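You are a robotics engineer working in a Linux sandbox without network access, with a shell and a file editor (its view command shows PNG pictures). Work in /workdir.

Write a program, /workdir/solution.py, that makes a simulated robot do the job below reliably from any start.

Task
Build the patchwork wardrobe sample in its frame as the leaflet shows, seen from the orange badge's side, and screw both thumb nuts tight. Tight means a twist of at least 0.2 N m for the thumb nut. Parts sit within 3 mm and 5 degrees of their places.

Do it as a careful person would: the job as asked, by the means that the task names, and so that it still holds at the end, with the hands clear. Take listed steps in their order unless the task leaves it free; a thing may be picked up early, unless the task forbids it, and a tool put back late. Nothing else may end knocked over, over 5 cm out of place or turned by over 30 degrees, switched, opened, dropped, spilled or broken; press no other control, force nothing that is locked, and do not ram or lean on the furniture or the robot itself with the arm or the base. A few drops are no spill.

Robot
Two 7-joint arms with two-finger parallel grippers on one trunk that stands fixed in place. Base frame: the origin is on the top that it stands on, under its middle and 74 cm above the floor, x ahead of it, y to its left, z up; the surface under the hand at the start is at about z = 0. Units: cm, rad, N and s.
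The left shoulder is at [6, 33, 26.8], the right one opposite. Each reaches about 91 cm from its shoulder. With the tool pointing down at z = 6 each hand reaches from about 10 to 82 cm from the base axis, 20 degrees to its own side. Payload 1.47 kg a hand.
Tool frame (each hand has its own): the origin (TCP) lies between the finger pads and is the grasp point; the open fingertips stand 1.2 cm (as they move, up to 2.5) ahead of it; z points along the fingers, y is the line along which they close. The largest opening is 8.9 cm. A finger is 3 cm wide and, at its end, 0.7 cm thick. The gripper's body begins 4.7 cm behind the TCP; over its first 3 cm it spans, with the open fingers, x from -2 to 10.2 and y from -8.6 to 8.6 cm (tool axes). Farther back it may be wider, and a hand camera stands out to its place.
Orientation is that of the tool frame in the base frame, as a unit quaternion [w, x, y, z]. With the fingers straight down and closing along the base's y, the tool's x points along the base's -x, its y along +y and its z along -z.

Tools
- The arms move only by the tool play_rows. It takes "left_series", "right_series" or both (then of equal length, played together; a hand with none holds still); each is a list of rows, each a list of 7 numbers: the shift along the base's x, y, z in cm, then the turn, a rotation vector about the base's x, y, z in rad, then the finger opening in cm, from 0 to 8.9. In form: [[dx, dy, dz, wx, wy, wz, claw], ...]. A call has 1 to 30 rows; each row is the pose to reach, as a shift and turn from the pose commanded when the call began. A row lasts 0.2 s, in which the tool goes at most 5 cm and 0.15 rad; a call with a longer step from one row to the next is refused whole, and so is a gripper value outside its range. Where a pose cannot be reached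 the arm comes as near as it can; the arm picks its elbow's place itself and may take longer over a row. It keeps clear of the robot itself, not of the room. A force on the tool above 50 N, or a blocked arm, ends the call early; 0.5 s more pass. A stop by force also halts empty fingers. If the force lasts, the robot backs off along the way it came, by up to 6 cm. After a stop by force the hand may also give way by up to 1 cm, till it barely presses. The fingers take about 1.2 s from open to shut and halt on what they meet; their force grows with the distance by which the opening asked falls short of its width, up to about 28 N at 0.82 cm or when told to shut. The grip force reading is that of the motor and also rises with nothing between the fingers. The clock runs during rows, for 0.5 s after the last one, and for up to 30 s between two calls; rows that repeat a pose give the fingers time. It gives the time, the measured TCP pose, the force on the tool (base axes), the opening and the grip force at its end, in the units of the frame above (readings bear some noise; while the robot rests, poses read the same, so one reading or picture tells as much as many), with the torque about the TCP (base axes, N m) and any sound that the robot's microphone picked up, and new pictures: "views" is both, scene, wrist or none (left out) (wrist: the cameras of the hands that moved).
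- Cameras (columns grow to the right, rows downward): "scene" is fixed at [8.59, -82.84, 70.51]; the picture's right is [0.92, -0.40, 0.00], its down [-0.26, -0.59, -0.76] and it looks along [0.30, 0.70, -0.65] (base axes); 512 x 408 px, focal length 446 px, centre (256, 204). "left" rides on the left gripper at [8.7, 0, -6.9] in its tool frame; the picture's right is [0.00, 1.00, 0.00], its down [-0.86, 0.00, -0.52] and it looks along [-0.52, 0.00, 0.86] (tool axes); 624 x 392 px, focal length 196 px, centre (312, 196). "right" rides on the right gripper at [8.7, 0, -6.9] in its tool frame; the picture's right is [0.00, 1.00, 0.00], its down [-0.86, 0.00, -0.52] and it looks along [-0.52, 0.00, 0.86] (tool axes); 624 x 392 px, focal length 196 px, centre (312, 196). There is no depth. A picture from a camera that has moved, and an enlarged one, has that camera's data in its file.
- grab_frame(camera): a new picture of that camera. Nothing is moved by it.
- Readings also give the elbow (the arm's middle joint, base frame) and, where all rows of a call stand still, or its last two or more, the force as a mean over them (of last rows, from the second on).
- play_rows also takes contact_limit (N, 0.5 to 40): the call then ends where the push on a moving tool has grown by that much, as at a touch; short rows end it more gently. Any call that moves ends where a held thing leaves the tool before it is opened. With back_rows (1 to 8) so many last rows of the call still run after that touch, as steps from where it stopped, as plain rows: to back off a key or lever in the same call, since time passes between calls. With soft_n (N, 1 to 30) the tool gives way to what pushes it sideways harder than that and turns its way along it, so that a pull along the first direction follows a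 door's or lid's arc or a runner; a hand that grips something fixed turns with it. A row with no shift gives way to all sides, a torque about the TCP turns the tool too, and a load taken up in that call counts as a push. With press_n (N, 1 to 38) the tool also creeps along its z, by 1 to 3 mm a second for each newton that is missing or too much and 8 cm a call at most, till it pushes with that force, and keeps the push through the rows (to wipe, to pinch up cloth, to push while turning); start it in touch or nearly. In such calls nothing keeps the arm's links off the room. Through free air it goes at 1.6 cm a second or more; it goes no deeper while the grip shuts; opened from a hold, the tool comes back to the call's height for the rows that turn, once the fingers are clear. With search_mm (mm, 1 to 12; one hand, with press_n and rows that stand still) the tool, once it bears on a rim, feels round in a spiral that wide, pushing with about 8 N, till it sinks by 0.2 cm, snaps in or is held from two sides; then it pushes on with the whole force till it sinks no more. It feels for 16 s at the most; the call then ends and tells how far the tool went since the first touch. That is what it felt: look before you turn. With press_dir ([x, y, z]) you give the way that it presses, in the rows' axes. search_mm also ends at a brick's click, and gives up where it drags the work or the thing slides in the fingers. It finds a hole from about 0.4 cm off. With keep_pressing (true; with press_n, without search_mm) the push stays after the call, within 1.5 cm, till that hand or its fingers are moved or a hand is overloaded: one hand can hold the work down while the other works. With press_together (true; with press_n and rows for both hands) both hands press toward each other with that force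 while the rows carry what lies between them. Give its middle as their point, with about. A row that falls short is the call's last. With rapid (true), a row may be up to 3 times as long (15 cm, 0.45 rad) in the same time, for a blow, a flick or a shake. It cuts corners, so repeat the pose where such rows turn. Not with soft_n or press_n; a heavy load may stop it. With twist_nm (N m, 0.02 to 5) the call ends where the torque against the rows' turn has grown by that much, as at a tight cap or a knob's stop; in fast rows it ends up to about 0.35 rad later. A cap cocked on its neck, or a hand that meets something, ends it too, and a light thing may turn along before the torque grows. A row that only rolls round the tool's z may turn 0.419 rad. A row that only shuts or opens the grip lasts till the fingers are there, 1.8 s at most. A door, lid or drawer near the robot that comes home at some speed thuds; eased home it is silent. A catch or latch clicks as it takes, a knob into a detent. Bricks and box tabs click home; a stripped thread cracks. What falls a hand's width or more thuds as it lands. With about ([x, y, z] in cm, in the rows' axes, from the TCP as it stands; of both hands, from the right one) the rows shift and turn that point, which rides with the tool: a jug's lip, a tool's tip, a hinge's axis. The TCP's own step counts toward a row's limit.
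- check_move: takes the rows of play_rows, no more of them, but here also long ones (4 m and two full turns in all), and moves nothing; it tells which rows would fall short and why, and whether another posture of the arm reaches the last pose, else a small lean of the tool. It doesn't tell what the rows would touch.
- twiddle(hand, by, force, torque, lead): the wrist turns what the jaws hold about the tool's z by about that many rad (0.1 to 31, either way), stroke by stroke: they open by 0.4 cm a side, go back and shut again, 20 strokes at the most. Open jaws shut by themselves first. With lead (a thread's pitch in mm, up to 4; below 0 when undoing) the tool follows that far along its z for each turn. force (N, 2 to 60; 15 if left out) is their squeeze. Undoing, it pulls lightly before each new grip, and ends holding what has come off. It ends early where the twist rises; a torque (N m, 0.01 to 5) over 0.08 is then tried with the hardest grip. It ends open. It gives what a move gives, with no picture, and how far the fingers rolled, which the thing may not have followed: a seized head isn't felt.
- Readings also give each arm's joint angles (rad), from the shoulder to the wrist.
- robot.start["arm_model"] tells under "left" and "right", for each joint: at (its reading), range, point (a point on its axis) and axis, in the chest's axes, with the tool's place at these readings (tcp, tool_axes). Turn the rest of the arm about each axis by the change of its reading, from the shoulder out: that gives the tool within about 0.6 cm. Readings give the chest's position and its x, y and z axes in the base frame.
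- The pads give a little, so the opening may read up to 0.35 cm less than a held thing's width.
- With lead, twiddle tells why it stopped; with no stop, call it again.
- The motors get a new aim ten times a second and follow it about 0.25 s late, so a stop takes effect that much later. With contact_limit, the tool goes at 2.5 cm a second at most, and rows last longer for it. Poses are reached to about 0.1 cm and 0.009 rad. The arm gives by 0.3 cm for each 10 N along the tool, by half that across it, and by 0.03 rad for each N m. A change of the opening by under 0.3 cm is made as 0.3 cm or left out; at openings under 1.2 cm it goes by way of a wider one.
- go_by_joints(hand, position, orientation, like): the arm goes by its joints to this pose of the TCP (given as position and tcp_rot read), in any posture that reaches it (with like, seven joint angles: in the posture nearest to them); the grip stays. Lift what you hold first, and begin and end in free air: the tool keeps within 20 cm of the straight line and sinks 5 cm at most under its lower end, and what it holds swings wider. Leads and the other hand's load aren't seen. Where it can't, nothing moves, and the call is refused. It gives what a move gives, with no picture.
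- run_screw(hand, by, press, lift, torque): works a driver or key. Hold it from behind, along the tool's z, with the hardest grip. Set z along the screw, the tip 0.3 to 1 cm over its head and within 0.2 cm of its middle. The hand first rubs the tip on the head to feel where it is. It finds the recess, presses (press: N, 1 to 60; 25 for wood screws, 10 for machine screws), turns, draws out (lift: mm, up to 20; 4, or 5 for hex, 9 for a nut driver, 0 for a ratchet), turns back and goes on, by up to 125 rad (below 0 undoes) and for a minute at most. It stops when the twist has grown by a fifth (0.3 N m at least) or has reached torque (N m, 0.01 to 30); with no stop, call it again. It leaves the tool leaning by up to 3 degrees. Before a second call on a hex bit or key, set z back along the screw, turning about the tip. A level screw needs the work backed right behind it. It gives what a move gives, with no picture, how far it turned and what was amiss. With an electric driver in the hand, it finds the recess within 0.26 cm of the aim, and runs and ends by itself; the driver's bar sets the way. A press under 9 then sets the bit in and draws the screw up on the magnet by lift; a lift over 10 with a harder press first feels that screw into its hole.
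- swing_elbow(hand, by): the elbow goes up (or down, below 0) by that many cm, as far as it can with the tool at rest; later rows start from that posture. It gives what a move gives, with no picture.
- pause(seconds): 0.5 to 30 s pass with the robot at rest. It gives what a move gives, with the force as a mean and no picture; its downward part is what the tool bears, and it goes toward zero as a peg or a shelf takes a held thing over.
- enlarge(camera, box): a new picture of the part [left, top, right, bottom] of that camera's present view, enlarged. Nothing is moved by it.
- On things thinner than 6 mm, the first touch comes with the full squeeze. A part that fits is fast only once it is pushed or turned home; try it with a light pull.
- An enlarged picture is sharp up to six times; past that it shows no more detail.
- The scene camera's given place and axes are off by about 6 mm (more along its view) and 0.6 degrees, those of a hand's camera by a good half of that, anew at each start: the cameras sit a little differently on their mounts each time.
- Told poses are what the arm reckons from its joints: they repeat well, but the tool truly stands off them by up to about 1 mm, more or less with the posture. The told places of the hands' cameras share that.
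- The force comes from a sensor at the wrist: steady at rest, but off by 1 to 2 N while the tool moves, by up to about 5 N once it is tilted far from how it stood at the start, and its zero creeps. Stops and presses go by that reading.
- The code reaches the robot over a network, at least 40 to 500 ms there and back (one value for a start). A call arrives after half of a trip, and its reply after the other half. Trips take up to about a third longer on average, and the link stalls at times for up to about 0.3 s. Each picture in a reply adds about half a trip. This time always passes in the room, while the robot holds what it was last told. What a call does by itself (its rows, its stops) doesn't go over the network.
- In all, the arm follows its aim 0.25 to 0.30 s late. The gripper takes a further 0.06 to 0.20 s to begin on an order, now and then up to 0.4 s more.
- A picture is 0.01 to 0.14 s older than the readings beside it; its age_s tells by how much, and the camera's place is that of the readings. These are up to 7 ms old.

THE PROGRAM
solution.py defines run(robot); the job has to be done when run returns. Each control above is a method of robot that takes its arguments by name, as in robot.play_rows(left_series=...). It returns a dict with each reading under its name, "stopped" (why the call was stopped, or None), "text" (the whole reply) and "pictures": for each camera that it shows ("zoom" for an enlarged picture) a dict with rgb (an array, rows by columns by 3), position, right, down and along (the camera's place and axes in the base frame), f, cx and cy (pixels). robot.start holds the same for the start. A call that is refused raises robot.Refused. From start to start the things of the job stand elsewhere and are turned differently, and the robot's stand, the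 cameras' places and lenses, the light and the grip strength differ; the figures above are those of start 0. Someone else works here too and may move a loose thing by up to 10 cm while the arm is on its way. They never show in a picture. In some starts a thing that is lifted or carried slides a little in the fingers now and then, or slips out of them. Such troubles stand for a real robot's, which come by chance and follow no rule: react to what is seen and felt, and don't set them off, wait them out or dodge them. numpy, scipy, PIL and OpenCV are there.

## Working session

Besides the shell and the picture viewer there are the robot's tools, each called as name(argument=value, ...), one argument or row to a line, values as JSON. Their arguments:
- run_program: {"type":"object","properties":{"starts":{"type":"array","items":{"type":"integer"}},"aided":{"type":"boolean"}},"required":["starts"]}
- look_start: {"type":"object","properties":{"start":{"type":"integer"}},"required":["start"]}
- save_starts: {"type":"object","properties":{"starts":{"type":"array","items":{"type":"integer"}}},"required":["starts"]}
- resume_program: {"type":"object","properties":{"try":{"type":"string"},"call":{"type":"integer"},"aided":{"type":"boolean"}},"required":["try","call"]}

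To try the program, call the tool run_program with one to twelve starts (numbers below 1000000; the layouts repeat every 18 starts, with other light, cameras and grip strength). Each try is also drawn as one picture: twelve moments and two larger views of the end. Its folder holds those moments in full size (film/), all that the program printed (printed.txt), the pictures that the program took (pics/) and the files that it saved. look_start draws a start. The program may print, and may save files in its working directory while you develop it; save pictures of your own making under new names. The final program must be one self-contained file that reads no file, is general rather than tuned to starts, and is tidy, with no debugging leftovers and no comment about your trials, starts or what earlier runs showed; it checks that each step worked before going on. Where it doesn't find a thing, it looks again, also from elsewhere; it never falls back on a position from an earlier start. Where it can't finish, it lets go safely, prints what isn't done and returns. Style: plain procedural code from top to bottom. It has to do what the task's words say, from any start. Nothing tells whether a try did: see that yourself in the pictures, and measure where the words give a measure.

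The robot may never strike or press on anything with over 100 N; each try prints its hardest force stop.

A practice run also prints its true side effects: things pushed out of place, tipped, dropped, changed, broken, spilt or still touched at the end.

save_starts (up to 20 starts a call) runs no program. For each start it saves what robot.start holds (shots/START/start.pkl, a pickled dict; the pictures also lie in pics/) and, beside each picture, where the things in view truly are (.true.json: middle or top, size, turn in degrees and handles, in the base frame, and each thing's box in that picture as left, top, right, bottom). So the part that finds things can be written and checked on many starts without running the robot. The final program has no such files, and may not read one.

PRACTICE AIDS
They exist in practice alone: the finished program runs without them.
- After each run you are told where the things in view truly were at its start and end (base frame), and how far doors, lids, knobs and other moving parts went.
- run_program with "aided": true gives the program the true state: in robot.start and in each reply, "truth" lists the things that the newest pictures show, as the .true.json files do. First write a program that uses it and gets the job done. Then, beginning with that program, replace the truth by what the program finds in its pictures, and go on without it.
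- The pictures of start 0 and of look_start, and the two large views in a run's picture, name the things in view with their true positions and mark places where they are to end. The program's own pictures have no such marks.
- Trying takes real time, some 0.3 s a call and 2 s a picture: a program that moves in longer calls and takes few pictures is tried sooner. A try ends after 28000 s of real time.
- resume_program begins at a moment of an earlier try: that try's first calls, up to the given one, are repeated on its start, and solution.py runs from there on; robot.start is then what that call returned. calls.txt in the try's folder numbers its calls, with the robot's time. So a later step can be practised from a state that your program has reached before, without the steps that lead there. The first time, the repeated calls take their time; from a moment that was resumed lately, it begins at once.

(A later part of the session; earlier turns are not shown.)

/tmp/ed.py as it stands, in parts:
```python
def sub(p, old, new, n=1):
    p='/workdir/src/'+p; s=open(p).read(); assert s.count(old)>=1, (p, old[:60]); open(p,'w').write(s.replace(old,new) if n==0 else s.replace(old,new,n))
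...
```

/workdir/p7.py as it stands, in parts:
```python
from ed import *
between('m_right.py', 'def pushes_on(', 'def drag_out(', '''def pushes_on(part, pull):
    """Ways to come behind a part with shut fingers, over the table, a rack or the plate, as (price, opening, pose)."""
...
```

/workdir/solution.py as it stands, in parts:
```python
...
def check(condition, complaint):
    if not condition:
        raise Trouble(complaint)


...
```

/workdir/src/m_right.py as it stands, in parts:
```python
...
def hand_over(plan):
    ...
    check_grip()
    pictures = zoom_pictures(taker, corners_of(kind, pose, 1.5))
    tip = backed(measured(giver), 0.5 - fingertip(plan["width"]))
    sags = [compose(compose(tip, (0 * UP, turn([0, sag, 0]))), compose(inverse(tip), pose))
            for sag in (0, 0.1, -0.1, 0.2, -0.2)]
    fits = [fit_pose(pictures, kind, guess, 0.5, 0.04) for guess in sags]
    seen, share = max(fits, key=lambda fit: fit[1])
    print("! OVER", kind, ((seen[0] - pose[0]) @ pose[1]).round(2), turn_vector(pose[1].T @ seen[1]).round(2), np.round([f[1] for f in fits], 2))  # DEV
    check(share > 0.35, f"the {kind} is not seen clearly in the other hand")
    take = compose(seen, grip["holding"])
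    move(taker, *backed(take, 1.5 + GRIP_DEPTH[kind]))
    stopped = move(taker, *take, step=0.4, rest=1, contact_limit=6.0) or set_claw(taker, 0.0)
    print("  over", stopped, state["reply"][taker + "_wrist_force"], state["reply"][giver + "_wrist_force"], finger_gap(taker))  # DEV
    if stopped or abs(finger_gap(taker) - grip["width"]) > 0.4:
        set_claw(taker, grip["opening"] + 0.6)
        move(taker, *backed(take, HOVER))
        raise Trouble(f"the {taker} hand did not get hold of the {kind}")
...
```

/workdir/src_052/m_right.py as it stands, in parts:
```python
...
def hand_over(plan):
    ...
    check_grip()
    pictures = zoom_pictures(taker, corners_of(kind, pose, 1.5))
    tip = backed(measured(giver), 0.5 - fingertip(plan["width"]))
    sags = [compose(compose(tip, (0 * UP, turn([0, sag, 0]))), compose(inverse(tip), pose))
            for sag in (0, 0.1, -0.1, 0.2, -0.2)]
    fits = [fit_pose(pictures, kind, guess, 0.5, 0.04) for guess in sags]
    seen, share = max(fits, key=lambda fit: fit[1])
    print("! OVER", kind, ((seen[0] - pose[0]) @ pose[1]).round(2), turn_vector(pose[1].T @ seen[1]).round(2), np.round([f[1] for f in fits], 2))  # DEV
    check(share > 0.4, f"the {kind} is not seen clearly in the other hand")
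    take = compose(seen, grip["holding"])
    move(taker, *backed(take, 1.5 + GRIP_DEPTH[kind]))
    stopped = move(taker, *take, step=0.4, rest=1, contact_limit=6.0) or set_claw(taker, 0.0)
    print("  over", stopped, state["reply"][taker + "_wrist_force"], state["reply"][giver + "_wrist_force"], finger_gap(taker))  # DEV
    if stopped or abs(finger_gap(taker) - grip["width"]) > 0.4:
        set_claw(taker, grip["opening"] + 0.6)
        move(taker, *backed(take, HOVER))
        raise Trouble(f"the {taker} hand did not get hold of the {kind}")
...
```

```bash
cd /workdir && python3 - <<'E'
from ed import *
sub('m_right.py','check(share > 0.4, f"the {kind} is not seen clearly in the other hand")','check(share > 0.35, f"the {kind} is not seen clearly in the other hand")')
E
./final.sh; python3 lint.py; cat final.sh; wc -l solution.py; grep -n "print(\|DEV\|open(\|pickle\|truth\|traceback" solution.py; awk 'length>120' solution.py | wc -l; grep -n "#" solution.py | cut -c1-150; sed -n 1,70p solution.py
```

```text
unused global run
unused local run robot
{'lens': 2, 'free spots': 2, 'first parts': 2, 'first pictures': 2, 'first shift': 2, 'surveys': 2}
#!/bin/sh
cd /workdir; cat src/[a-w]_*.py | grep -v '# DEV$' > solution.py
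2421 solution.py
2304:        print(f"The {part['kind']} was not found again.")
2401:        print("Mishap:", trouble)
2421:    print("Not done: " + ", ".join(left) if left else "Done: the wardrobe is built and both nuts are tight.")
0
29:FACES = Rotation.create_group("O")    # the 24 ways to lay a box down
31:# The leaflet's steps, each a list of (kind, colour, bay or side), with the left one as 1 and the right one as -1.
45:SILL = 4.0          # height of the bottom rail, on which the panels stand
50:RIB_TOP = 1.4       # height of the ribs between which the panels stand in a rack
68:# ---------------------------------------------------------------- poses and moves
351:# ---------------------------------------------------------------- cameras
402:# ---------------------------------------------------------------- fitting outlines to pictures
404:FINE = [(0.25, 0.1), (0, 0.09)]    # the last rounds of a fit
635:# ---------------------------------------------------------------- finding things
638:# Top faces against the table's colour, as logarithms: red - green, green - blue, green; and how far these vary.
643:# The same for the panels' sides, which get less light and do not shine.
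994:# ---------------------------------------------------------------- planning
996:FINGERTIP = 2.49    # ahead of the TCP, with the fingers nearly shut
1281:# ---------------------------------------------------------------- picking up and putting down
1476:# ---------------------------------------------------------------- building
1478:LOWEST_IN_BAY = 11.0    # below this height of the TCP the camera would meet the stile
1479:NUT_RUN = 37.0          # how far a nut turns from the top of its stud down to the rail
1480:DIP = 0.17              # the tilt with which a bar's first end enters its groove
1641:# ---------------------------------------------------------------- finding a part that fell or was moved
1836:    slides = (0, 2.2) if kind == "stile" else (0,)    # a stile's tenon is easily overlooked
1983:# ---------------------------------------------------------------- setting a fallen part upright again
1985:LEANS = (0, 0.3, -0.3, 0.55, -0.55, -0.8, -1.0)    # about the tool's y; the camera limits them one way
2237:# ---------------------------------------------------------------- the job
2239:MOST_TRIES = 25    # of things done in a row without a further part going in
"""Builds the patchwork wardrobe sample: stiles, panels and strips, top rail, thumb nuts.

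Lengths are in cm and angles in rad. Everything is found with the hand cameras, whose
mounts are first calibrated on the frame. A pose is a pair (position, axes). A hand's
"bearing" is the direction, seen from above, in which its camera stands out (the tool's x).
A part's own origin is the middle of its top face; the fingers close along its y.
The frame's x points away from the badge and its y to the left.
"""
from collections import Counter
from itertools import chain, islice, product

import cv2
import numpy as np
from scipy import fft, ndimage
from scipy.optimize import least_squares
from scipy.spatial.distance import cdist
from scipy.spatial.transform import Rotation

HANDS = ("right", "left")
OTHER = {"right": "left", "left": "right"}
SIDE = {"right": -1.0, "left": 1.0}
SHOULDER = {"right": np.array([6.0, -33.0, 26.8]), "left": np.array([6.0, 33.0, 26.8])}
CAMERA = np.array([8.7, 0.0, -6.9])
CAMERA_AXES = np.array([[0.0, -0.8563, -0.5165], [1.0, 0.0, 0.0], [0.0, -0.5165, 0.8563]])
WIDE_OPEN = 8.9
FELL_SHORT = "the arm fell short"
UP = np.array([0.0, 0.0, 1.0])
SIGNS = np.array(list(product((-1, 1), repeat=3)))
FACES = Rotation.create_group("O")    # the 24 ways to lay a box down

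# The leaflet's steps, each a list of (kind, colour, bay or side), with the left one as 1 and the right one as -1.
STRIPS = [("strip", "brass", 1), ("strip", "brass", 0), ("strip", "brass", -1)]
LEAFLET = [[("stile", "metal", 1), ("stile", "metal", -1)],
           [("tall", "dark", 1), ("medium", "red", 0), ("medium", "white", -1)], STRIPS,
           [("medium", "brown", 1), ("tall", "white", 0), ("low", "brown", -1)], STRIPS,
           [("low", "white", 1), ("low", "dark", 0), ("tall", "red", -1)],
           [("rail", "metal", 0)], [("nut", "black", 1), ("nut", "black", -1)]]
SIZE = {"strip": (11.0, 1.0, 1.2), "low": (11.0, 1.0, 2.8), "medium": (11.0, 1.0, 4.4), "tall": (11.0, 1.0, 6.8),
        "stile": (1.9, 2.0, 18.6), "rail": (38.0, 2.2, 1.3), "nut": (2.6, 2.6, 1.65)}
PANELS = ("low", "medium", "tall")
BARS = ("strip", *PANELS)
BEVEL = 0.04
BAY_PITCH = 11.92
PLATE_TOP = 1.6
SILL = 4.0          # height of the bottom rail, on which the panels stand
STILE_TOP = 20.4
POST_TOP = 20.5
STUD_TOP = 23.2
RACK_FLOOR = 0.6
RIB_TOP = 1.4       # height of the ribs between which the panels stand in a rack
SLOT_PITCH = 4.8
STAND_FLOOR = 0.8
EASEL_TOP = 27.5

robot = None
state = {}


class Trouble(Exception):
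    """A step did not work."""


def check(condition, complaint):
    if not condition:
        raise Trouble(complaint)


# ---------------------------------------------------------------- poses and moves

def wrap(angle):
```

```bash
cd /workdir && grep -h "OVER\|  over" runs/054_*/dev.txt | cut -c1-130 | awk '/OVER/{o=$0;next}{print o " ||" $3,$4,$5,$NF}' | sed 's/.*\] \[\(0\.[0-9]* .*\)/\1/' | head -40; grep -h "Mishap" runs/054_*/dev.txt | grep -v injected | cut -c1-110
```

```text
0.62 0.49 0.45 0.39 0.51] ||None [0.7, -0.3, 2.0
0.59 0.26 0.34 0.31 0.37] ||None [-0.4, -1.7, 2.0
0.52 0.28 0.26 0.35 0.25] ||None [0.6, -0.1, 2.0
0.49 0.47 0.43 0.43 0.35] ||None [1.5, -0.1, 2.0
0.43 0.24 0.27 0.26 0.34] ||None [0.2, -1.6, 2.03
0.6  0.49 0.52 0.4  0.51] ||None [0.1, -0.3, 2.03
0.53 0.42 0.49 0.42 0.41] ||None [0.9, -0.6, 1.99
0.51 0.47 0.4  0.45 0.4 ] ||None [0.6, -1.2, 1.99
0.42 0.22 0.22 0.19 0.18] ||None [-1.9, -1.8, 1.99
0.6  0.54 0.46 0.35 0.43] ||None [-2.3, 0.0, 1.99
0.65 0.53 0.52 0.57 0.43] ||None [0.3, -1.0, 2.04
0.45 0.23 0.29 0.31 0.18] ||None [1.2, 0.8, 1.99
0.52 0.19 0.32 0.27 0.4 ] ||None [0.1, -0.1, 2.0
0.55 0.22 0.36 0.33 0.33] ||None [0.7, -0.8, 2.0
0.65 0.32 0.25 0.25 0.31] ||None [0.0, -1.5, 2.0
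0.6  0.53 0.55 0.4  0.43] ||None [1.6, 0.3, 2.0
0.62 0.28 0.23 0.23 0.25] ||None [0.7, 0.2, 2.0
0.6  0.48 0.53 0.54 0.52] ||None [1.3, 0.9, 2.03
0.55 0.54 0.52 0.49 0.48] ||None [0.4, -1.2, 2.0
0.6  0.54 0.46 0.43 0.4 ] ||None [1.3, 0.8, 2.0
0.68 0.57 0.46 0.52 0.48] ||None [-1.1, -0.5, 2.04
0.57 0.43 0.5  0.39 0.48] ||None [0.3, -0.7, 2.0
0.36 0.25 0.62 0.21 0.26] ||None [0.1, -0.8, 2.0
0.56 0.18 0.22 0.16 0.22] ||None [-0.3, -1.9, 2.04
[429] Mishap: the stile did not come up: the arm fell short
[436] Mishap: the way down to the table is blocked
[431] Mishap: the fingers did not get down to the stile
[396] Mishap: the stile is not in the fingers
[847] Mishap: no part for the next step is at hand
[921] Mishap: the stile is not in the fingers
[317] Mishap: the stile is not seen clearly in the other hand
```

```bash
cd /workdir && cp solution.py good_055.py && rm -rf src_055 && cp -r src src_055 && ls runs | sed 's/.*start//' | sort -n | uniq | tail -16 | tr '\n' ' '
```

```text
373 375 377 507 508 509 510 511 512 513 514 515 516 517 518 519 
```

run_program(
  starts=[520,521,522,523,524,525,526,527,528,529,530,531],
)

```text
start 520: the program ran to its end; ended at 1496 s after 700 calls; force stops 0; side effects: none; picture: runs/055_start520/film.png
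truly, at the start (base frame, cm): grooved stile middle [40.5, 16.8, 10.6], turned -83.0 degrees; grooved stile middle [36.4, -71.6, 10.6], turned -71.0 degrees; tall panel middle [43.5, 3.0, 4.0], turned -92.0 degrees; trim strip middle [12.3, -19.3, 0.6], turned 75.0 degrees; medium panel middle [31.4, -59.6, 2.8], turned -79.0 degrees; low panel middle [57.7, -32.3, 1.4], turned -179.0 degrees; medium panel middle [38.7, 3.2, 2.8], turned -92.0 degrees; trim strip middle [9.6, -58.0, 0.6], turned -110.0 degrees; tall panel middle [40.8, -57.7, 4.0], turned -79.0 degrees; trim strip middle [50.7, 5.8, 0.6], turned -110.0 degrees; low panel middle [35.0, 25.1, 1.4], turned 9.0 degrees; medium panel middle [33.9, 3.3, 2.8], turned -92.0 degrees; trim strip middle [27.6, -15.2, 0.6], turned -92.0 degrees; low panel middle [19.3, -33.1, 1.4], turned 87.0 degrees; trim strip middle [21.8, -42.5, 0.6], turned 166.0 degrees; tall panel middle [36.1, -58.7, 4.0], turned -79.0 degrees
truly, at the end (base frame, cm): grooved stile middle [40.5, -20.1, 11.6], turned -90.0 degrees; grooved stile middle [40.5, -32.0, 11.6], turned -90.0 degrees; tall panel middle [40.5, -14.0, 7.4], turned 90.0 degrees; trim strip middle [40.6, -38.0, 13.0], turned 90.0 degrees; medium panel middle [40.5, -14.0, 14.2], turned -90.0 degrees; low panel middle [40.6, -14.1, 19.0], turned 90.0 degrees; medium panel middle [40.5, -26.0, 6.2], turned -90.0 degrees; trim strip middle [40.6, -37.9, 9.0], turned 90.0 degrees; tall panel middle [40.5, -26.1, 13.0], turned -90.0 degrees; trim strip middle [40.6, -26.0, 9.0], turned -90.0 degrees; low panel middle [40.6, -26.1, 19.0], turned -90.0 degrees; medium panel middle [40.5, -37.9, 6.2], turned -90.0 degrees; trim strip middle [40.5, -14.1, 17.0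], turned -90.0 degrees; low panel middle [40.6, -38.0, 11.0], turned 90.0 degrees; trim strip middle [40.6, -26.1, 17.0], turned 90.0 degrees; tall panel middle [40.6, -38.0, 17.0], turned -90.0 degrees
Done: the wardrobe is built and both nuts are tight.

start 521: the program ran to its end; ended at 3155 s after 1258 calls; force stops 0; side effects: none; picture: runs/055_start521/film.png
truly, at the start (base frame, cm): grooved stile middle [35.4, 53.7, 10.6], turned -62.0 degrees; grooved stile middle [41.2, -31.8, 10.6], turned -128.0 degrees; tall panel middle [38.3, 38.8, 4.0], turned -96.0 degrees; trim strip middle [18.5, 29.0, 0.6], turned 180.0 degrees; medium panel middle [31.0, -18.8, 2.8], turned -98.0 degrees; trim strip middle [6.1, -15.1, 0.6], turned 31.0 degrees; low panel middle [26.2, -18.2, 2.0], turned -98.0 degrees; medium panel middle [33.6, 39.4, 2.8], turned -96.0 degrees; tall panel middle [40.5, -20.1, 4.0], turned -98.0 degrees; trim strip middle [12.2, 11.6, 0.6], turned -34.0 degrees; low panel middle [21.4, 17.4, 1.4], turned -75.0 degrees; medium panel middle [28.8, 39.9, 2.8], turned -96.0 degrees; trim strip middle [56.2, 4.9, 0.6], turned 16.0 degrees; low panel middle [50.3, 36.1, 1.4], turned -134.0 degrees; trim strip middle [50.0, 14.6, 0.6], turned 108.0 degrees; tall panel middle [35.7, -19.5, 4.0], turned -98.0 degrees
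truly, at the end (base frame, cm): grooved stile middle [35.5, 15.0, 11.6], turned -90.0 degrees; grooved stile middle [35.5, 3.1, 11.6], turned -90.0 degrees; tall panel middle [35.6, 21.0, 7.4], turned 90.0 degrees; trim strip middle [35.6, -2.9, 13.0], turned -90.0 degrees; medium panel middle [35.6, 21.0, 14.2], turned -90.0 degrees; trim strip middle [35.5, 9.0, 17.0], turned 90.0 degrees; low panel middle [35.5, 20.9, 19.0], turned -90.0 degrees; medium panel middle [35.5, 9.1, 6.2], turned -90.0 degrees; trim strip middle [35.6, 21.0, 17.0], turned -90.0 degrees; tall panel middle [35.5, 9.0, 13.0], turned -90.0 degrees; trim strip middle [35.6, 9.1, 9.0], turned -90.0 degrees; low panel middle [35.6, 9.0, 19.0], turned -90.0 degrees; medium panel middle [35.5, -2.9, 6.2], turned -90.0 degrees; trim strip middle [35.6, 21.0, 11.4], turned 90.0 degrees; low panel middle [35.5, -3.0, 11.0], turned -90.0 degrees; trim strip middle [35.6, -2.9, 9.0], turned 90.0 degrees
Mishap: the stile did not come up: stopped in row 7 (right hand): the held thing left the tool; the commanded pose is now the measured one
Mishap: the left hand did not get to [26. 10. 28.]: stopped in row 12 (left hand): the held thing left the tool; the commanded pose is now the measured one
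Mishap: the strip did not come up: stopped in row 7 (right hand): the held thing left the tool; the commanded pose is now the measured one
Mishap: the right hand did not get to [25.  8. 28.]: the arm fell short
Mishap: the left hand did not get to [26. 10. 28.]: stopped in row 7 (left hand): the held thing left the tool; the commanded pose is now the measured one
Mishap: the rail did not come up: stopped in row 7 (right hand): the held thing left the tool; the commanded pose is now the measured one
Mishap: the rail did not come up: stopped in row 7 (left hand): the held thing left the tool; the commanded pose is now the measured one
Done: the wardrobe is built and both nuts are tight.

start 522: the program ran to its end; ended at 1866 s after 816 calls; force stops 0; side effects: none; picture: runs/055_start522/film.png
truly, at the start (base frame, cm): grooved stile middle [47.1, 47.2, 10.6], turned -84.0 degrees; grooved stile middle [33.2, -39.6, 10.6], turned -83.0 degrees; tall panel middle [43.2, 31.4, 4.0], turned -97.0 degrees; trim strip middle [26.2, 18.0, 0.6], turned -80.0 degrees; medium panel middle [30.3, -26.0, 2.8], turned -90.0 degrees; trim strip middle [23.0, -11.3, 0.6], turned -88.0 degrees; low panel middle [44.3, -31.1, 1.4], turned -100.0 degrees; medium panel middle [38.4, 32.0, 2.8], turned -97.0 degrees; trim strip middle [18.5, -15.2, 0.6], turned -93.0 degrees; tall panel middle [39.9, -26.0, 4.0], turned -90.0 degrees; trim strip middle [54.4, 18.9, 0.6], turned 4.0 degrees; low panel middle [9.9, 17.1, 1.4], turned 75.0 degrees; medium panel middle [33.7, 32.6, 2.8], turned -97.0 degrees; trim strip middle [23.4, 1.3, 0.6], turned 127.0 degrees; low panel middle [23.3, 52.0, 1.4], turned -175.0 degrees; trim strip middle [7.9, -18.9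, 0.6], turned 112.0 degrees
truly, at the end (base frame, cm): grooved stile middle [40.5, 10.0, 11.6], turned -90.0 degrees; grooved stile middle [40.5, -2.0, 11.6], turned -90.0 degrees; tall panel middle [40.5, 15.9, 7.4], turned 90.0 degrees; trim strip middle [40.6, -7.9, 13.0], turned -90.0 degrees; medium panel middle [40.5, 16.0, 14.2], turned 90.0 degrees; trim strip middle [40.5, 15.9, 11.4], turned -90.0 degrees; low panel middle [40.6, 16.0, 19.0], turned -90.0 degrees; medium panel middle [40.5, 4.0, 6.2], turned -90.0 degrees; trim strip middle [40.6, 3.9, 17.0], turned -90.0 degrees; tall panel middle [40.6, 4.0, 13.0], turned -90.0 degrees; trim strip middle [40.6, 4.0, 9.0], turned -90.0 degrees; low panel middle [40.5, 4.0, 19.0], turned 90.0 degrees; medium panel middle [40.5, -8.0, 6.2], turned -90.0 degrees; trim strip middle [40.6, -7.9, 9.0], turned -90.0 degrees; low panel middle [40.5, -8.0, 11.0], turned -90.0 degrees; trim strip middle [40.6, 15.9, 17.0], turned 90.0 degrees
Mishap: the strip is not where it was seen
Done: the wardrobe is built and both nuts are tight.

start 523: the program ran to its end; ended at 1982 s after 809 calls; force stops 0; side effects: none; picture: runs/055_start523/film.png
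truly, at the start (base frame, cm): grooved stile middle [42.0, 41.2, 10.6], turned -85.0 degrees; grooved stile middle [23.4, -45.0, 10.6], turned -89.0 degrees; tall panel middle [33.8, 26.3, 4.0], turned -98.0 degrees; medium panel middle [21.2, -34.1, 2.8], turned -96.0 degrees; trim strip middle [8.8, 20.9, 0.6], turned -103.0 degrees; low panel middle [36.1, -42.2, 1.4], turned 89.0 degrees; medium panel middle [29.1, 27.0, 2.8], turned -98.0 degrees; trim strip middle [0.7, -16.5, 0.6], turned 7.0 degrees; tall panel middle [30.8, -35.1, 4.0], turned -96.0 degrees; trim strip middle [12.9, 4.5, 0.6], turned 114.0 degrees; low panel middle [18.7, 17.6, 1.4], turned 170.0 degrees; medium panel middle [24.3, 27.6, 2.8], turned -98.0 degrees; trim strip middle [21.3, -16.5, 0.6], turned 64.0 degrees; low panel middle [25.9, 53.4, 1.4], turned 43.0 degrees; trim strip middle [46.3, -9.1, 0.6], turned 67.0 degrees; tall panel middle [26.0, -34.6, 4.0], turned -96.0 degrees
truly, at the end (base frame, cm): grooved stile middle [35.5, 5.0, 11.6], turned -90.0 degrees; grooved stile middle [35.5, -7.0, 11.6], turned -90.0 degrees; tall panel middle [35.5, 10.9, 7.4], turned 90.0 degrees; trim strip middle [35.6, -1.0, 17.0], turned 90.0 degrees; medium panel middle [35.6, 11.0, 14.2], turned -90.0 degrees; trim strip middle [35.6, -13.0, 13.0], turned 90.0 degrees; low panel middle [35.6, 11.0, 19.0], turned 90.0 degrees; medium panel middle [35.5, -1.0, 6.2], turned -90.0 degrees; tall panel middle [35.6, -1.0, 13.0], turned -90.0 degrees; trim strip middle [35.6, -1.0, 9.0], turned 90.0 degrees; low panel middle [35.6, -1.0, 19.0], turned 90.0 degrees; medium panel middle [35.6, -12.9, 6.2], turned -90.0 degrees; trim strip middle [35.5, 10.9, 11.4], turned 90.0 degrees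; low panel middle [35.6, -13.0, 11.0], turned 90.0 degrees; trim strip middle [35.6, -12.9, 9.0], turned 90.0 degrees; tall panel middle [35.5, -13.0, 17.0], turned -90.0 degrees
Mishap: the strip is not where it was seen
Done: the wardrobe is built and both nuts are tight.

start 524: the program ran to its end; ended at 1694 s after 784 calls; force stops 0; side effects: none; picture: runs/055_start524/film.png
truly, at the start (base frame, cm): grooved stile middle [35.9, 15.6, 10.6], turned -98.0 degrees; grooved stile middle [37.2, -69.6, 10.6], turned -85.0 degrees; tall panel middle [44.7, 4.6, 4.0], turned -90.0 degrees; trim strip middle [54.0, -3.3, 0.6], turned 50.0 degrees; medium panel middle [30.4, -57.5, 2.8], turned -97.0 degrees; trim strip middle [17.7, -30.5, 0.6], turned 173.0 degrees; low panel middle [11.9, -67.7, 1.4], turned -128.0 degrees; medium panel middle [39.9, 4.6, 2.8], turned -90.0 degrees; trim strip middle [45.9, -48.9, 0.6], turned -173.0 degrees; tall panel middle [39.9, -58.5, 4.0], turned -97.0 degrees; trim strip middle [25.4, -21.1, 0.6], turned 120.0 degrees; low panel middle [49.4, 9.0, 1.4], turned 98.0 degrees; medium panel middle [35.1, 4.6, 2.8], turned -90.0 degrees; trim strip middle [8.3, -18.6, 0.6], turned -153.0 degrees; low panel middle [17.4, -8.6, 1.4], turned 42.0 degrees; trim strip middle [9.8, -42.8, 0.6], turned 20.0 degrees
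truly, at the end (base frame, cm): grooved stile middle [40.5, -20.0, 11.6], turned -90.0 degrees; grooved stile middle [40.5, -32.0, 11.6], turned -90.0 degrees; tall panel middle [40.5, -14.0, 7.4], turned 90.0 degrees; trim strip middle [40.6, -26.0, 9.0], turned 90.0 degrees; medium panel middle [40.6, -14.0, 14.2], turned -90.0 degrees; trim strip middle [40.6, -25.9, 17.0], turned -90.0 degrees; low panel middle [40.6, -14.0, 19.0], turned -90.0 degrees; medium panel middle [40.6, -26.0, 6.2], turned -90.0 degrees; trim strip middle [40.6, -37.9, 9.0], turned -90.0 degrees; tall panel middle [40.6, -26.0, 13.0], turned -90.0 degrees; trim strip middle [40.6, -14.1, 11.4], turned 90.0 degrees; low panel middle [40.6, -25.9, 19.0], turned 90.0 degrees; medium panel middle [40.5, -37.9, 6.2], turned -90.0 degrees; trim strip middle [40.6, -37.9, 13.0], turned -90.0 degrees; low panel middle [40.6, -38.0, 11.0], turned 90.0 degrees; trim strip middle [40.6, -14.0, 17.0], turned 90.0 degrees
Mishap: the strip is not where it was seen
Done: the wardrobe is built and both nuts are tight.

start 525: the program ran to its end; ended at 2869 s after 1441 calls; force stops 0; side effects: none; picture: runs/055_start525/film.png
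truly, at the start (base frame, cm): grooved stile middle [41.4, 34.9, 10.6], turned -104.0 degrees; grooved stile middle [38.8, -53.3, 10.6], turned -57.0 degrees; tall panel middle [43.9, 23.1, 4.0], turned -90.0 degrees; medium panel middle [21.8, -34.1, 2.8], turned -95.0 degrees; trim strip middle [23.7, -6.8, 0.6], turned -46.0 degrees; low panel middle [17.5, -44.5, 1.4], turned -6.0 degrees; medium panel middle [39.1, 23.1, 2.8], turned -90.0 degrees; trim strip middle [11.4, -15.6, 0.6], turned -21.0 degrees; tall panel middle [31.4, -35.0, 4.0], turned -95.0 degrees; trim strip middle [16.9, -2.4, 0.6], turned -90.0 degrees; low panel middle [27.3, 38.3, 1.4], turned 71.0 degrees; medium panel middle [34.3, 23.1, 2.8], turned -90.0 degrees; low panel middle [24.7, 23.0, 2.0], turned -90.0 degrees; trim strip middle [52.4, -3.7, 0.6], turned -26.0 degrees; tall panel middle [26.6, -34.5, 4.0], turned -95.0 degrees; top rail middle [31.9, -7.1, 0.7], turned -90.0 degrees
truly, at the end (base frame, cm): grooved stile middle [40.5, -11.9, 11.6], turned -90.0 degrees; tall panel middle [40.5, 6.0, 7.4], turned 90.0 degrees; medium panel middle [40.6, -5.9, 6.2], turned -90.0 degrees; trim strip middle [40.5, -17.9, 13.0], turned -90.0 degrees; tall panel middle [40.6, -6.0, 13.0], turned -90.0 degrees; low panel middle [40.5, -6.0, 19.0], turned 90.0 degrees; medium panel middle [40.5, -17.9, 6.2], turned 90.0 degrees; low panel middle [40.6, -17.9, 11.0], turned -90.0 degrees; trim strip middle [40.6, -6.0, 17.0], turned -90.0 degrees; tall panel middle [40.5, -17.9, 17.0], turned -90.0 degrees; top rail middle [40.6, -6.0, 21.2], turned -90.0 degrees; thumb nut middle [40.5, 11.9, 22.7], turned -56.0 degrees; thumb nut middle [40.5, -23.9, 22.7], turned 157.0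 degrees
Mishap: the right hand did not get to [30.  5. 28.]: stopped in row 14 (right hand): the held thing left the tool; the commanded pose is now the measured one
Mishap: the strip did not come up: stopped in row 7 (left hand): the held thing left the tool; the commanded pose is now the measured one
Mishap: the strip is not where it was seen
Mishap: the strip was stopped on its way: stopped in row 3 (right hand): the held thing left the tool; the commanded pose is now the measured one
Mishap: the strip was stopped on its way: stopped in row 3 (right hand): the held thing left the tool; the commanded pose is now the measured one
Done: the wardrobe is built and both nuts are tight.

start 526: the program ran to its end; ended at 1483 s after 661 calls; force stops 0; side effects: none; picture: runs/055_start526/film.png
truly, at the start (base frame, cm): grooved stile middle [33.6, 34.6, 10.6], turned -102.0 degrees; grooved stile middle [47.9, -48.9, 10.6], turned -91.0 degrees; tall panel middle [44.2, 23.9, 4.0], turned -91.0 degrees; trim strip middle [24.0, 4.6, 0.6], turned 170.0 degrees; medium panel middle [35.0, -33.8, 2.8], turned -96.0 degrees; trim strip middle [23.9, -15.1, 0.6], turned -107.0 degrees; low panel middle [32.9, -59.7, 1.4], turned -150.0 degrees; medium panel middle [39.4, 24.0, 2.8], turned -91.0 degrees; trim strip middle [17.7, -16.7, 0.6], turned 103.0 degrees; tall panel middle [44.6, -34.8, 4.0], turned -96.0 degrees; trim strip middle [28.8, -4.5, 0.6], turned -96.0 degrees; low panel middle [25.3, 43.5, 1.4], turned 24.0 degrees; medium panel middle [34.6, 24.1, 2.8], turned -91.0 degrees; trim strip middle [18.9, 18.4, 0.6], turned -65.0 degrees; low panel middle [52.8, 21.3, 1.4], turned -93.0 degrees; trim strip middle [21.8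, -35.0, 0.6], turned -131.0 degrees
truly, at the end (base frame, cm): grooved stile middle [40.5, 0.0, 11.6], turned -90.0 degrees; grooved stile middle [40.5, -12.0, 11.6], turned -90.0 degrees; tall panel middle [40.6, 6.0, 7.4], turned 90.0 degrees; trim strip middle [40.6, -18.0, 9.0], turned 90.0 degrees; medium panel middle [40.5, 6.0, 14.2], turned -90.0 degrees; trim strip middle [40.6, -5.9, 9.0], turned -90.0 degrees; low panel middle [40.5, 6.0, 19.0], turned -90.0 degrees; medium panel middle [40.5, -5.9, 6.2], turned -90.0 degrees; trim strip middle [40.5, 5.9, 17.0], turned 90.0 degrees; tall panel middle [40.6, -5.9, 13.0], turned -90.0 degrees; trim strip middle [40.5, 6.0, 11.4], turned -90.0 degrees; low panel middle [40.6, -6.0, 19.0], turned -90.0 degrees; medium panel middle [40.5, -17.9, 6.2], turned 90.0 degrees; trim strip middle [40.6, -5.9, 17.0], turned -90.0 degrees; low panel middle [40.6, -17.9, 11.0], turned -90.0 degrees; trim strip middle [40.6, -17.9, 13.0], turned -90.0 degrees
Done: the wardrobe is built and both nuts are tight.

start 527: the program ran to its end; ended at 1729 s after 760 calls; force stops 0; side effects: none; picture: runs/055_start527/film.png
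truly, at the start (base frame, cm): grooved stile middle [50.1, 27.6, 10.6], turned -124.0 degrees; grooved stile middle [33.7, -61.9, 10.6], turned -86.0 degrees; tall panel middle [48.7, 16.3, 4.0], turned -85.0 degrees; medium panel middle [34.5, -49.0, 2.8], turned -92.0 degrees; trim strip middle [16.4, -16.1, 0.6], turned -147.0 degrees; low panel middle [17.0, -28.4, 1.4], turned -93.0 degrees; medium panel middle [43.9, 15.9, 2.8], turned -85.0 degrees; trim strip middle [24.7, -31.1, 0.6], turned -99.0 degrees; tall panel middle [44.1, -49.4, 4.0], turned -92.0 degrees; trim strip middle [21.4, 3.3, 0.6], turned 161.0 degrees; low panel middle [60.1, -8.4, 1.4], turned -71.0 degrees; medium panel middle [39.1, 15.5, 2.8], turned -85.0 degrees; trim strip middle [26.9, -18.4, 0.6], turned -91.0 degrees; trim strip middle [52.4, -29.9, 0.6], turned -108.0 degrees; tall panel middle [39.3, -49.2, 4.0], turned -92.0 degrees; top rail middle [30.6, -15.4, 0.7], turned -89.0 degrees
truly, at the end (base frame, cm): grooved stile middle [40.5, -10.1, 11.6], turned -90.0 degrees; grooved stile middle [40.5, -21.9, 11.6], turned -90.0 degrees; tall panel middle [40.6, -4.1, 7.4], turned -90.0 degrees; trim strip middle [40.6, -4.1, 11.4], turned 90.0 degrees; medium panel middle [40.5, -4.0, 14.2], turned -90.0 degrees; trim strip middle [40.6, -16.0, 17.0], turned 90.0 degrees; low panel middle [40.5, -4.0, 19.0], turned 90.0 degrees; medium panel middle [40.5, -16.0, 6.2], turned -90.0 degrees; trim strip middle [40.6, -4.1, 17.0], turned 90.0 degrees; tall panel middle [40.6, -16.0, 13.0], turned -90.0 degrees; trim strip middle [40.6, -27.9, 9.0], turned 90.0 degrees; low panel middle [40.6, -16.0, 19.0], turned -90.0 degrees; medium panel middle [40.5, -28.0, 6.2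], turned -91.0 degrees; trim strip middle [40.5, -27.9, 13.0], turned 90.0 degrees; low panel middle [40.5, -27.9, 11.0], turned -90.0 degrees; trim strip middle [40.6, -16.0, 9.0], turned -90.0 degrees
Mishap: the strip is not where it was seen
Mishap: the left hand did not get to [30. -5. 28.]: the arm fell short
Done: the wardrobe is built and both nuts are tight.

start 528: the program ran to its end; ended at 2421 s after 1038 calls; force stops 0; side effects: none; picture: runs/055_start528/film.png
truly, at the start (base frame, cm): grooved stile middle [35.0, 37.1, 10.6], turned -73.0 degrees; grooved stile middle [39.7, -48.5, 10.6], turned -65.0 degrees; tall panel middle [47.9, 25.3, 4.0], turned -76.0 degrees; trim strip middle [12.4, 23.0, 0.6], turned -125.0 degrees; medium panel middle [26.0, -34.9, 2.8], turned -87.0 degrees; trim strip middle [19.3, -14.5, 0.6], turned -159.0 degrees; low panel middle [32.3, -58.9, 1.4], turned -45.0 degrees; medium panel middle [43.2, 24.2, 2.8], turned -76.0 degrees; trim strip middle [10.3, -21.1, 0.6], turned 106.0 degrees; tall panel middle [35.6, -34.4, 4.0], turned -87.0 degrees; trim strip middle [58.3, 1.1, 0.6], turned 46.0 degrees; low panel middle [33.9, 21.9, 2.0], turned -76.0 degrees; medium panel middle [38.5, 23.0, 2.8], turned -76.0 degrees; trim strip middle [12.3, -3.9, 0.6], turned -21.0 degrees; low panel middle [29.2, 20.7, 2.0], turned -76.0 degrees; trim strip middle [52.5, -11.2, 0.6], turned -80.0 degrees
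truly, at the end (base frame, cm): grooved stile middle [40.5, -11.9, 11.6], turned -90.0 degrees; tall panel middle [40.6, 6.0, 7.4], turned -90.0 degrees; trim strip middle [40.5, -17.9, 13.0], turned -90.0 degrees; medium panel middle [40.6, -5.9, 6.2], turned -90.0 degrees; tall panel middle [40.5, -5.9, 13.0], turned -90.0 degrees; trim strip middle [40.6, -17.8, 9.0], turned 90.0 degrees; low panel middle [40.5, -6.0, 19.0], turned -90.0 degrees; medium panel middle [40.5, -17.9, 6.2], turned -90.0 degrees; low panel middle [40.6, -17.9, 11.0], turned -90.0 degrees; trim strip middle [40.5, -5.9, 17.0], turned -90.0 degrees; tall panel middle [40.6, -17.9, 17.0], turned -90.0 degrees; top rail middle [40.6, -6.0, 21.2], turned -90.0 degrees; thumb nut middle [40.5, -23.9, 22.7], turned 24.0 degrees
Mishap: the fingers did not get down to the strip
Mishap: the right hand did not get to [23.  3. 12.]: stopped in row 5 (right hand): the held thing left the tool; the commanded pose is now the measured one
Done: the wardrobe is built and both nuts are tight.

start 529: the program ran to its end; ended at 1866 s after 945 calls; force stops 0; side effects: none; picture: runs/055_start529/film.png
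truly, at the start (base frame, cm): grooved stile middle [51.9, 34.3, 10.6], turned -82.0 degrees; grooved stile middle [38.8, -55.1, 10.6], turned -72.0 degrees; tall panel middle [52.6, 22.5, 4.0], turned -74.0 degrees; trim strip middle [17.2, 16.8, 0.6], turned -69.0 degrees; medium panel middle [28.5, -40.7, 2.8], turned -92.0 degrees; trim strip middle [22.7, 1.8, 0.6], turned -113.0 degrees; low panel middle [17.1, -28.0, 1.4], turned -83.0 degrees; medium panel middle [48.0, 21.2, 2.8], turned -74.0 degrees; trim strip middle [23.1, -24.1, 0.6], turned -92.0 degrees; tall panel middle [38.1, -41.1, 4.0], turned -92.0 degrees; trim strip middle [54.9, -10.6, 0.6], turned -3.0 degrees; low panel middle [18.6, 37.8, 1.4], turned 177.0 degrees; medium panel middle [43.4, 19.8, 2.8], turned -74.0 degrees; trim strip middle [18.4, -10.4, 0.6], turned -107.0 degrees; low panel middle [34.2, 17.2, 2.0], turned -74.0 degrees; trim strip middle [10.4, 6.1, 0.6], turned 96.0 degrees
truly, at the end (base frame, cm): grooved stile middle [40.5, -5.0, 11.6], turned -90.0 degrees; grooved stile middle [40.5, -17.0, 11.6], turned -90.0 degrees; tall panel middle [40.5, 1.0, 7.4], turned -90.0 degrees; medium panel middle [40.6, -11.0, 6.2], turned -90.0 degrees; trim strip middle [40.5, -11.1, 17.0], turned -90.0 degrees; tall panel middle [40.6, -11.0, 13.0], turned -90.0 degrees; trim strip middle [40.6, -22.9, 9.0], turned 90.0 degrees; low panel middle [40.5, -11.1, 19.0], turned 90.0 degrees; medium panel middle [40.5, -23.0, 6.2], turned 90.0 degrees; low panel middle [40.6, -23.0, 11.0], turned -90.0 degrees; trim strip middle [40.6, -22.9, 13.0], turned 90.0 degrees; tall panel middle [40.6, -23.0, 17.0], turned -90.0 degrees; top rail middle [40.6, -11.0, 21.2], turned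 -90.0 degrees; thumb nut middle [40.5, -28.9, 22.7], turned 35.0 degrees
Mishap: the strip did not come up: stopped in row 7 (right hand): the held thing left the tool; the commanded pose is now the measured one
Mishap: the strip is not where it was seen
Mishap: the right hand did not get to [20.  6. 13.]: stopped in row 10 (right hand): the held thing left the tool; the commanded pose is now the measured one
Done: the wardrobe is built and both nuts are tight.

start 530: the program ran to its end; ended at 1751 s after 827 calls; force stops 0; side effects: none; picture: runs/055_start530/film.png
truly, at the start (base frame, cm): grooved stile middle [43.2, 50.2, 10.6], turned -82.0 degrees; grooved stile middle [48.8, -28.8, 10.6], turned -100.0 degrees; tall panel middle [50.8, 39.6, 4.0], turned -86.0 degrees; trim strip middle [18.9, -0.4, 0.6], turned 8.0 degrees; medium panel middle [31.3, -28.4, 2.8], turned -78.0 degrees; trim strip middle [12.6, 19.7, 0.6], turned 114.0 degrees; medium panel middle [46.0, 39.3, 2.8], turned -86.0 degrees; trim strip middle [20.5, -10.2, 0.6], turned 50.0 degrees; tall panel middle [40.7, -26.4, 4.0], turned -78.0 degrees; trim strip middle [58.9, 2.9, 0.6], turned -109.0 degrees; low panel middle [36.4, 38.7, 2.0], turned -86.0 degrees; medium panel middle [41.2, 39.0, 2.8], turned -86.0 degrees; trim strip middle [27.9, 1.0, 0.6], turned -90.0 degrees; low panel middle [20.9, 47.8, 1.4], turned 38.0 degrees; trim strip middle [20.9, 13.8, 0.6], turned -63.0 degrees; tall panel middle [36.0, -27.4, 4.0], turned -78.0 degrees
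truly, at the end (base frame, cm): grooved stile middle [40.5, 10.0, 11.6], turned -90.0 degrees; grooved stile middle [40.5, -2.0, 11.6], turned -90.0 degrees; tall panel middle [40.5, 15.9, 7.4], turned -90.0 degrees; trim strip middle [40.6, -7.9, 9.0], turned -90.0 degrees; medium panel middle [40.5, 15.9, 14.2], turned -90.0 degrees; trim strip middle [40.5, 15.9, 17.0], turned -90.0 degrees; low panel middle [40.5, 15.9, 19.0], turned 90.0 degrees; medium panel middle [40.5, 4.0, 6.2], turned -90.0 degrees; trim strip middle [40.5, 15.9, 11.4], turned 90.0 degrees; tall panel middle [40.6, 3.9, 13.0], turned -90.0 degrees; trim strip middle [40.6, 4.0, 9.0], turned -90.0 degrees; low panel middle [40.6, 3.9, 19.0], turned -90.0 degrees; medium panel middle [40.5, -7.9, 6.2], turned -90.0 degrees; trim strip middle [40.6, -7.9, 13.0], turned -90.0 degrees; low panel middle [40.5, -7.9, 11.0], turned 90.0 degrees; trim strip middle [40.6, 3.9, 17.0], turned -90.0 degrees
Mishap: the strip is not where it was seen
Done: the wardrobe is built and both nuts are tight.

start 531: the program ran to its end; ended at 4637 s after 2290 calls; force stops 0; side effects: none; picture: runs/055_start531/film.png
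truly, at the start (base frame, cm): grooved stile middle [35.4, 45.4, 10.6], turned -98.0 degrees; grooved stile middle [24.4, -41.7, 10.6], turned -97.0 degrees; tall panel middle [38.7, 27.5, 4.0], turned -90.0 degrees; trim strip middle [10.7, -2.4, 0.6], turned 102.0 degrees; medium panel middle [19.0, -29.6, 2.8], turned -92.0 degrees; trim strip middle [8.5, -12.0, 0.6], turned -178.0 degrees; medium panel middle [33.9, 27.5, 2.8], turned -90.0 degrees; trim strip middle [5.5, 12.0, 0.6], turned 84.0 degrees; tall panel middle [28.6, -30.0, 4.0], turned -92.0 degrees; trim strip middle [13.7, 9.2, 0.6], turned -7.0 degrees; medium panel middle [29.1, 27.6, 2.8], turned -90.0 degrees; trim strip middle [15.3, -1.9, 0.6], turned -99.0 degrees; low panel middle [19.9, 41.8, 1.4], turned 40.0 degrees; trim strip middle [42.2, 12.6, 0.6], turned -133.0 degrees; tall panel middle [23.8, -29.8, 4.0], turned -92.0 degrees; top rail middle [21.6, -1.0, 0.7], turned -90.0 degrees
truly, at the end (base frame, cm): grooved stile middle [30.5, 4.9, 11.6], turned -90.0 degrees; grooved stile middle [30.5, -7.0, 11.6], turned -90.0 degrees; tall panel middle [30.5, 10.9, 7.4], turned -90.0 degrees; medium panel middle [30.5, 11.0, 14.2], turned 90.0 degrees; trim strip middle [30.5, 11.0, 17.0], turned 90.0 degrees; low panel middle [30.5, 11.0, 19.0], turned -90.0 degrees; medium panel middle [30.5, -1.0, 6.2], turned -90.0 degrees; trim strip middle [30.6, -1.0, 17.0], turned 90.0 degrees; tall panel middle [30.6, -1.0, 13.0], turned -90.0 degrees; trim strip middle [30.5, -13.0, 13.0], turned -90.0 degrees; low panel middle [30.5, -1.0, 19.0], turned 90.0 degrees; medium panel middle [30.5, -12.9, 6.2], turned -90.0 degrees; trim strip middle [30.5, -13.0, 9.0], turned -90.0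 degrees; low panel middle [30.6, -12.9, 11.0], turned 90.0 degrees; trim strip middle [30.6, -1.0, 9.0], turned -90.0 degrees; tall panel middle [30.5, -13.0, 17.0], turned 90.0 degrees
Mishap: the strip did not come up: stopped in row 7 (right hand): the held thing left the tool; the commanded pose is now the measured one
Mishap: the right hand did not get to [ 20. -12.  28.]: stopped in row 4 (right hand): the held thing left the tool; the commanded pose is now the measured one
Mishap: the strip did not come up: stopped in row 7 (right hand): the held thing left the tool; the commanded pose is now the measured one
Mishap: the strip did not come up: stopped in row 6 (right hand): the held thing left the tool; the commanded pose is now the measured one
Mishap: the rail did not come up: stopped in row 7 (left hand): the held thing left the tool; the commanded pose is now the measured one
Mishap: the right hand did not get to [42.  1. 12.]: stopped in row 8 (right hand): the held thing left the tool; the commanded pose is now the measured one
Mishap: the nut lies out of the fingers' reach
Mishap: the nut lies out of the fingers' reach
Mishap: the nut lies out of the fingers' reach
Mishap: the nut lies out of the fingers' reach
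Mishap: the nut lies out of the fingers' reach
Mishap: the nut did not come up: stopped in row 5 (left hand): the held thing left the tool; the commanded pose is now the measured one
Mishap: the left hand did not get to [41.  9. 12.]: stopped in row 15 (left hand): the held thing left the tool; the commanded pose is now the measured one
Done: the wardrobe is built and both nuts are tight.
```

```bash
cd /workdir && cmp solution.py good_055.py && cmp solution.py runs/055_start520/solution.py && echo same; python3 - <<'E'
from PIL import Image, ImageDraw
import glob
W,H=640,400
M=Image.new('RGB',(3*W,4*H))
for i,d in enumerate(sorted(glob.glob('runs/055_start*'))):
    f=sorted(glob.glob(d+'/film/*.png'))
    im=Image.open([x for x in f if x.split('/')[-1].startswith('11_')][0]).convert('RGB'); ImageDraw.Draw(im).text((5,5),d[-3:],fill=(255,255,0))
    M.paste(im,((i%3)*W,(i//3)*H))
M.save('/tmp/a.png')
E
ls runs/055_start520/film; for d in runs/055_start*; do echo $d $(grep -c twiddle $d/calls.txt); done; grep twiddle runs/055_start520/calls.txt | cut -c1-260
```

```text
same
00_0s.png
01_42s.png
02_97s.png
03_148s.png
04_207s.png
05_332s.png
06_465s.png
07_721s.png
08_846s.png
09_995s.png
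10_1293s.png
11_1496s.png
runs/055_start520 6
runs/055_start521 6
runs/055_start522 6
runs/055_start523 6
runs/055_start524 7
runs/055_start525 6
runs/055_start526 6
runs/055_start527 6
runs/055_start528 6
runs/055_start529 6
runs/055_start530 6
runs/055_start531 6
655 1186.8 s twiddle
659 1240.9 s twiddle
663 1293.2 s twiddle
692 1375.6 s twiddle
695 1433.4 s twiddle
697 1486.9 s twiddle
```

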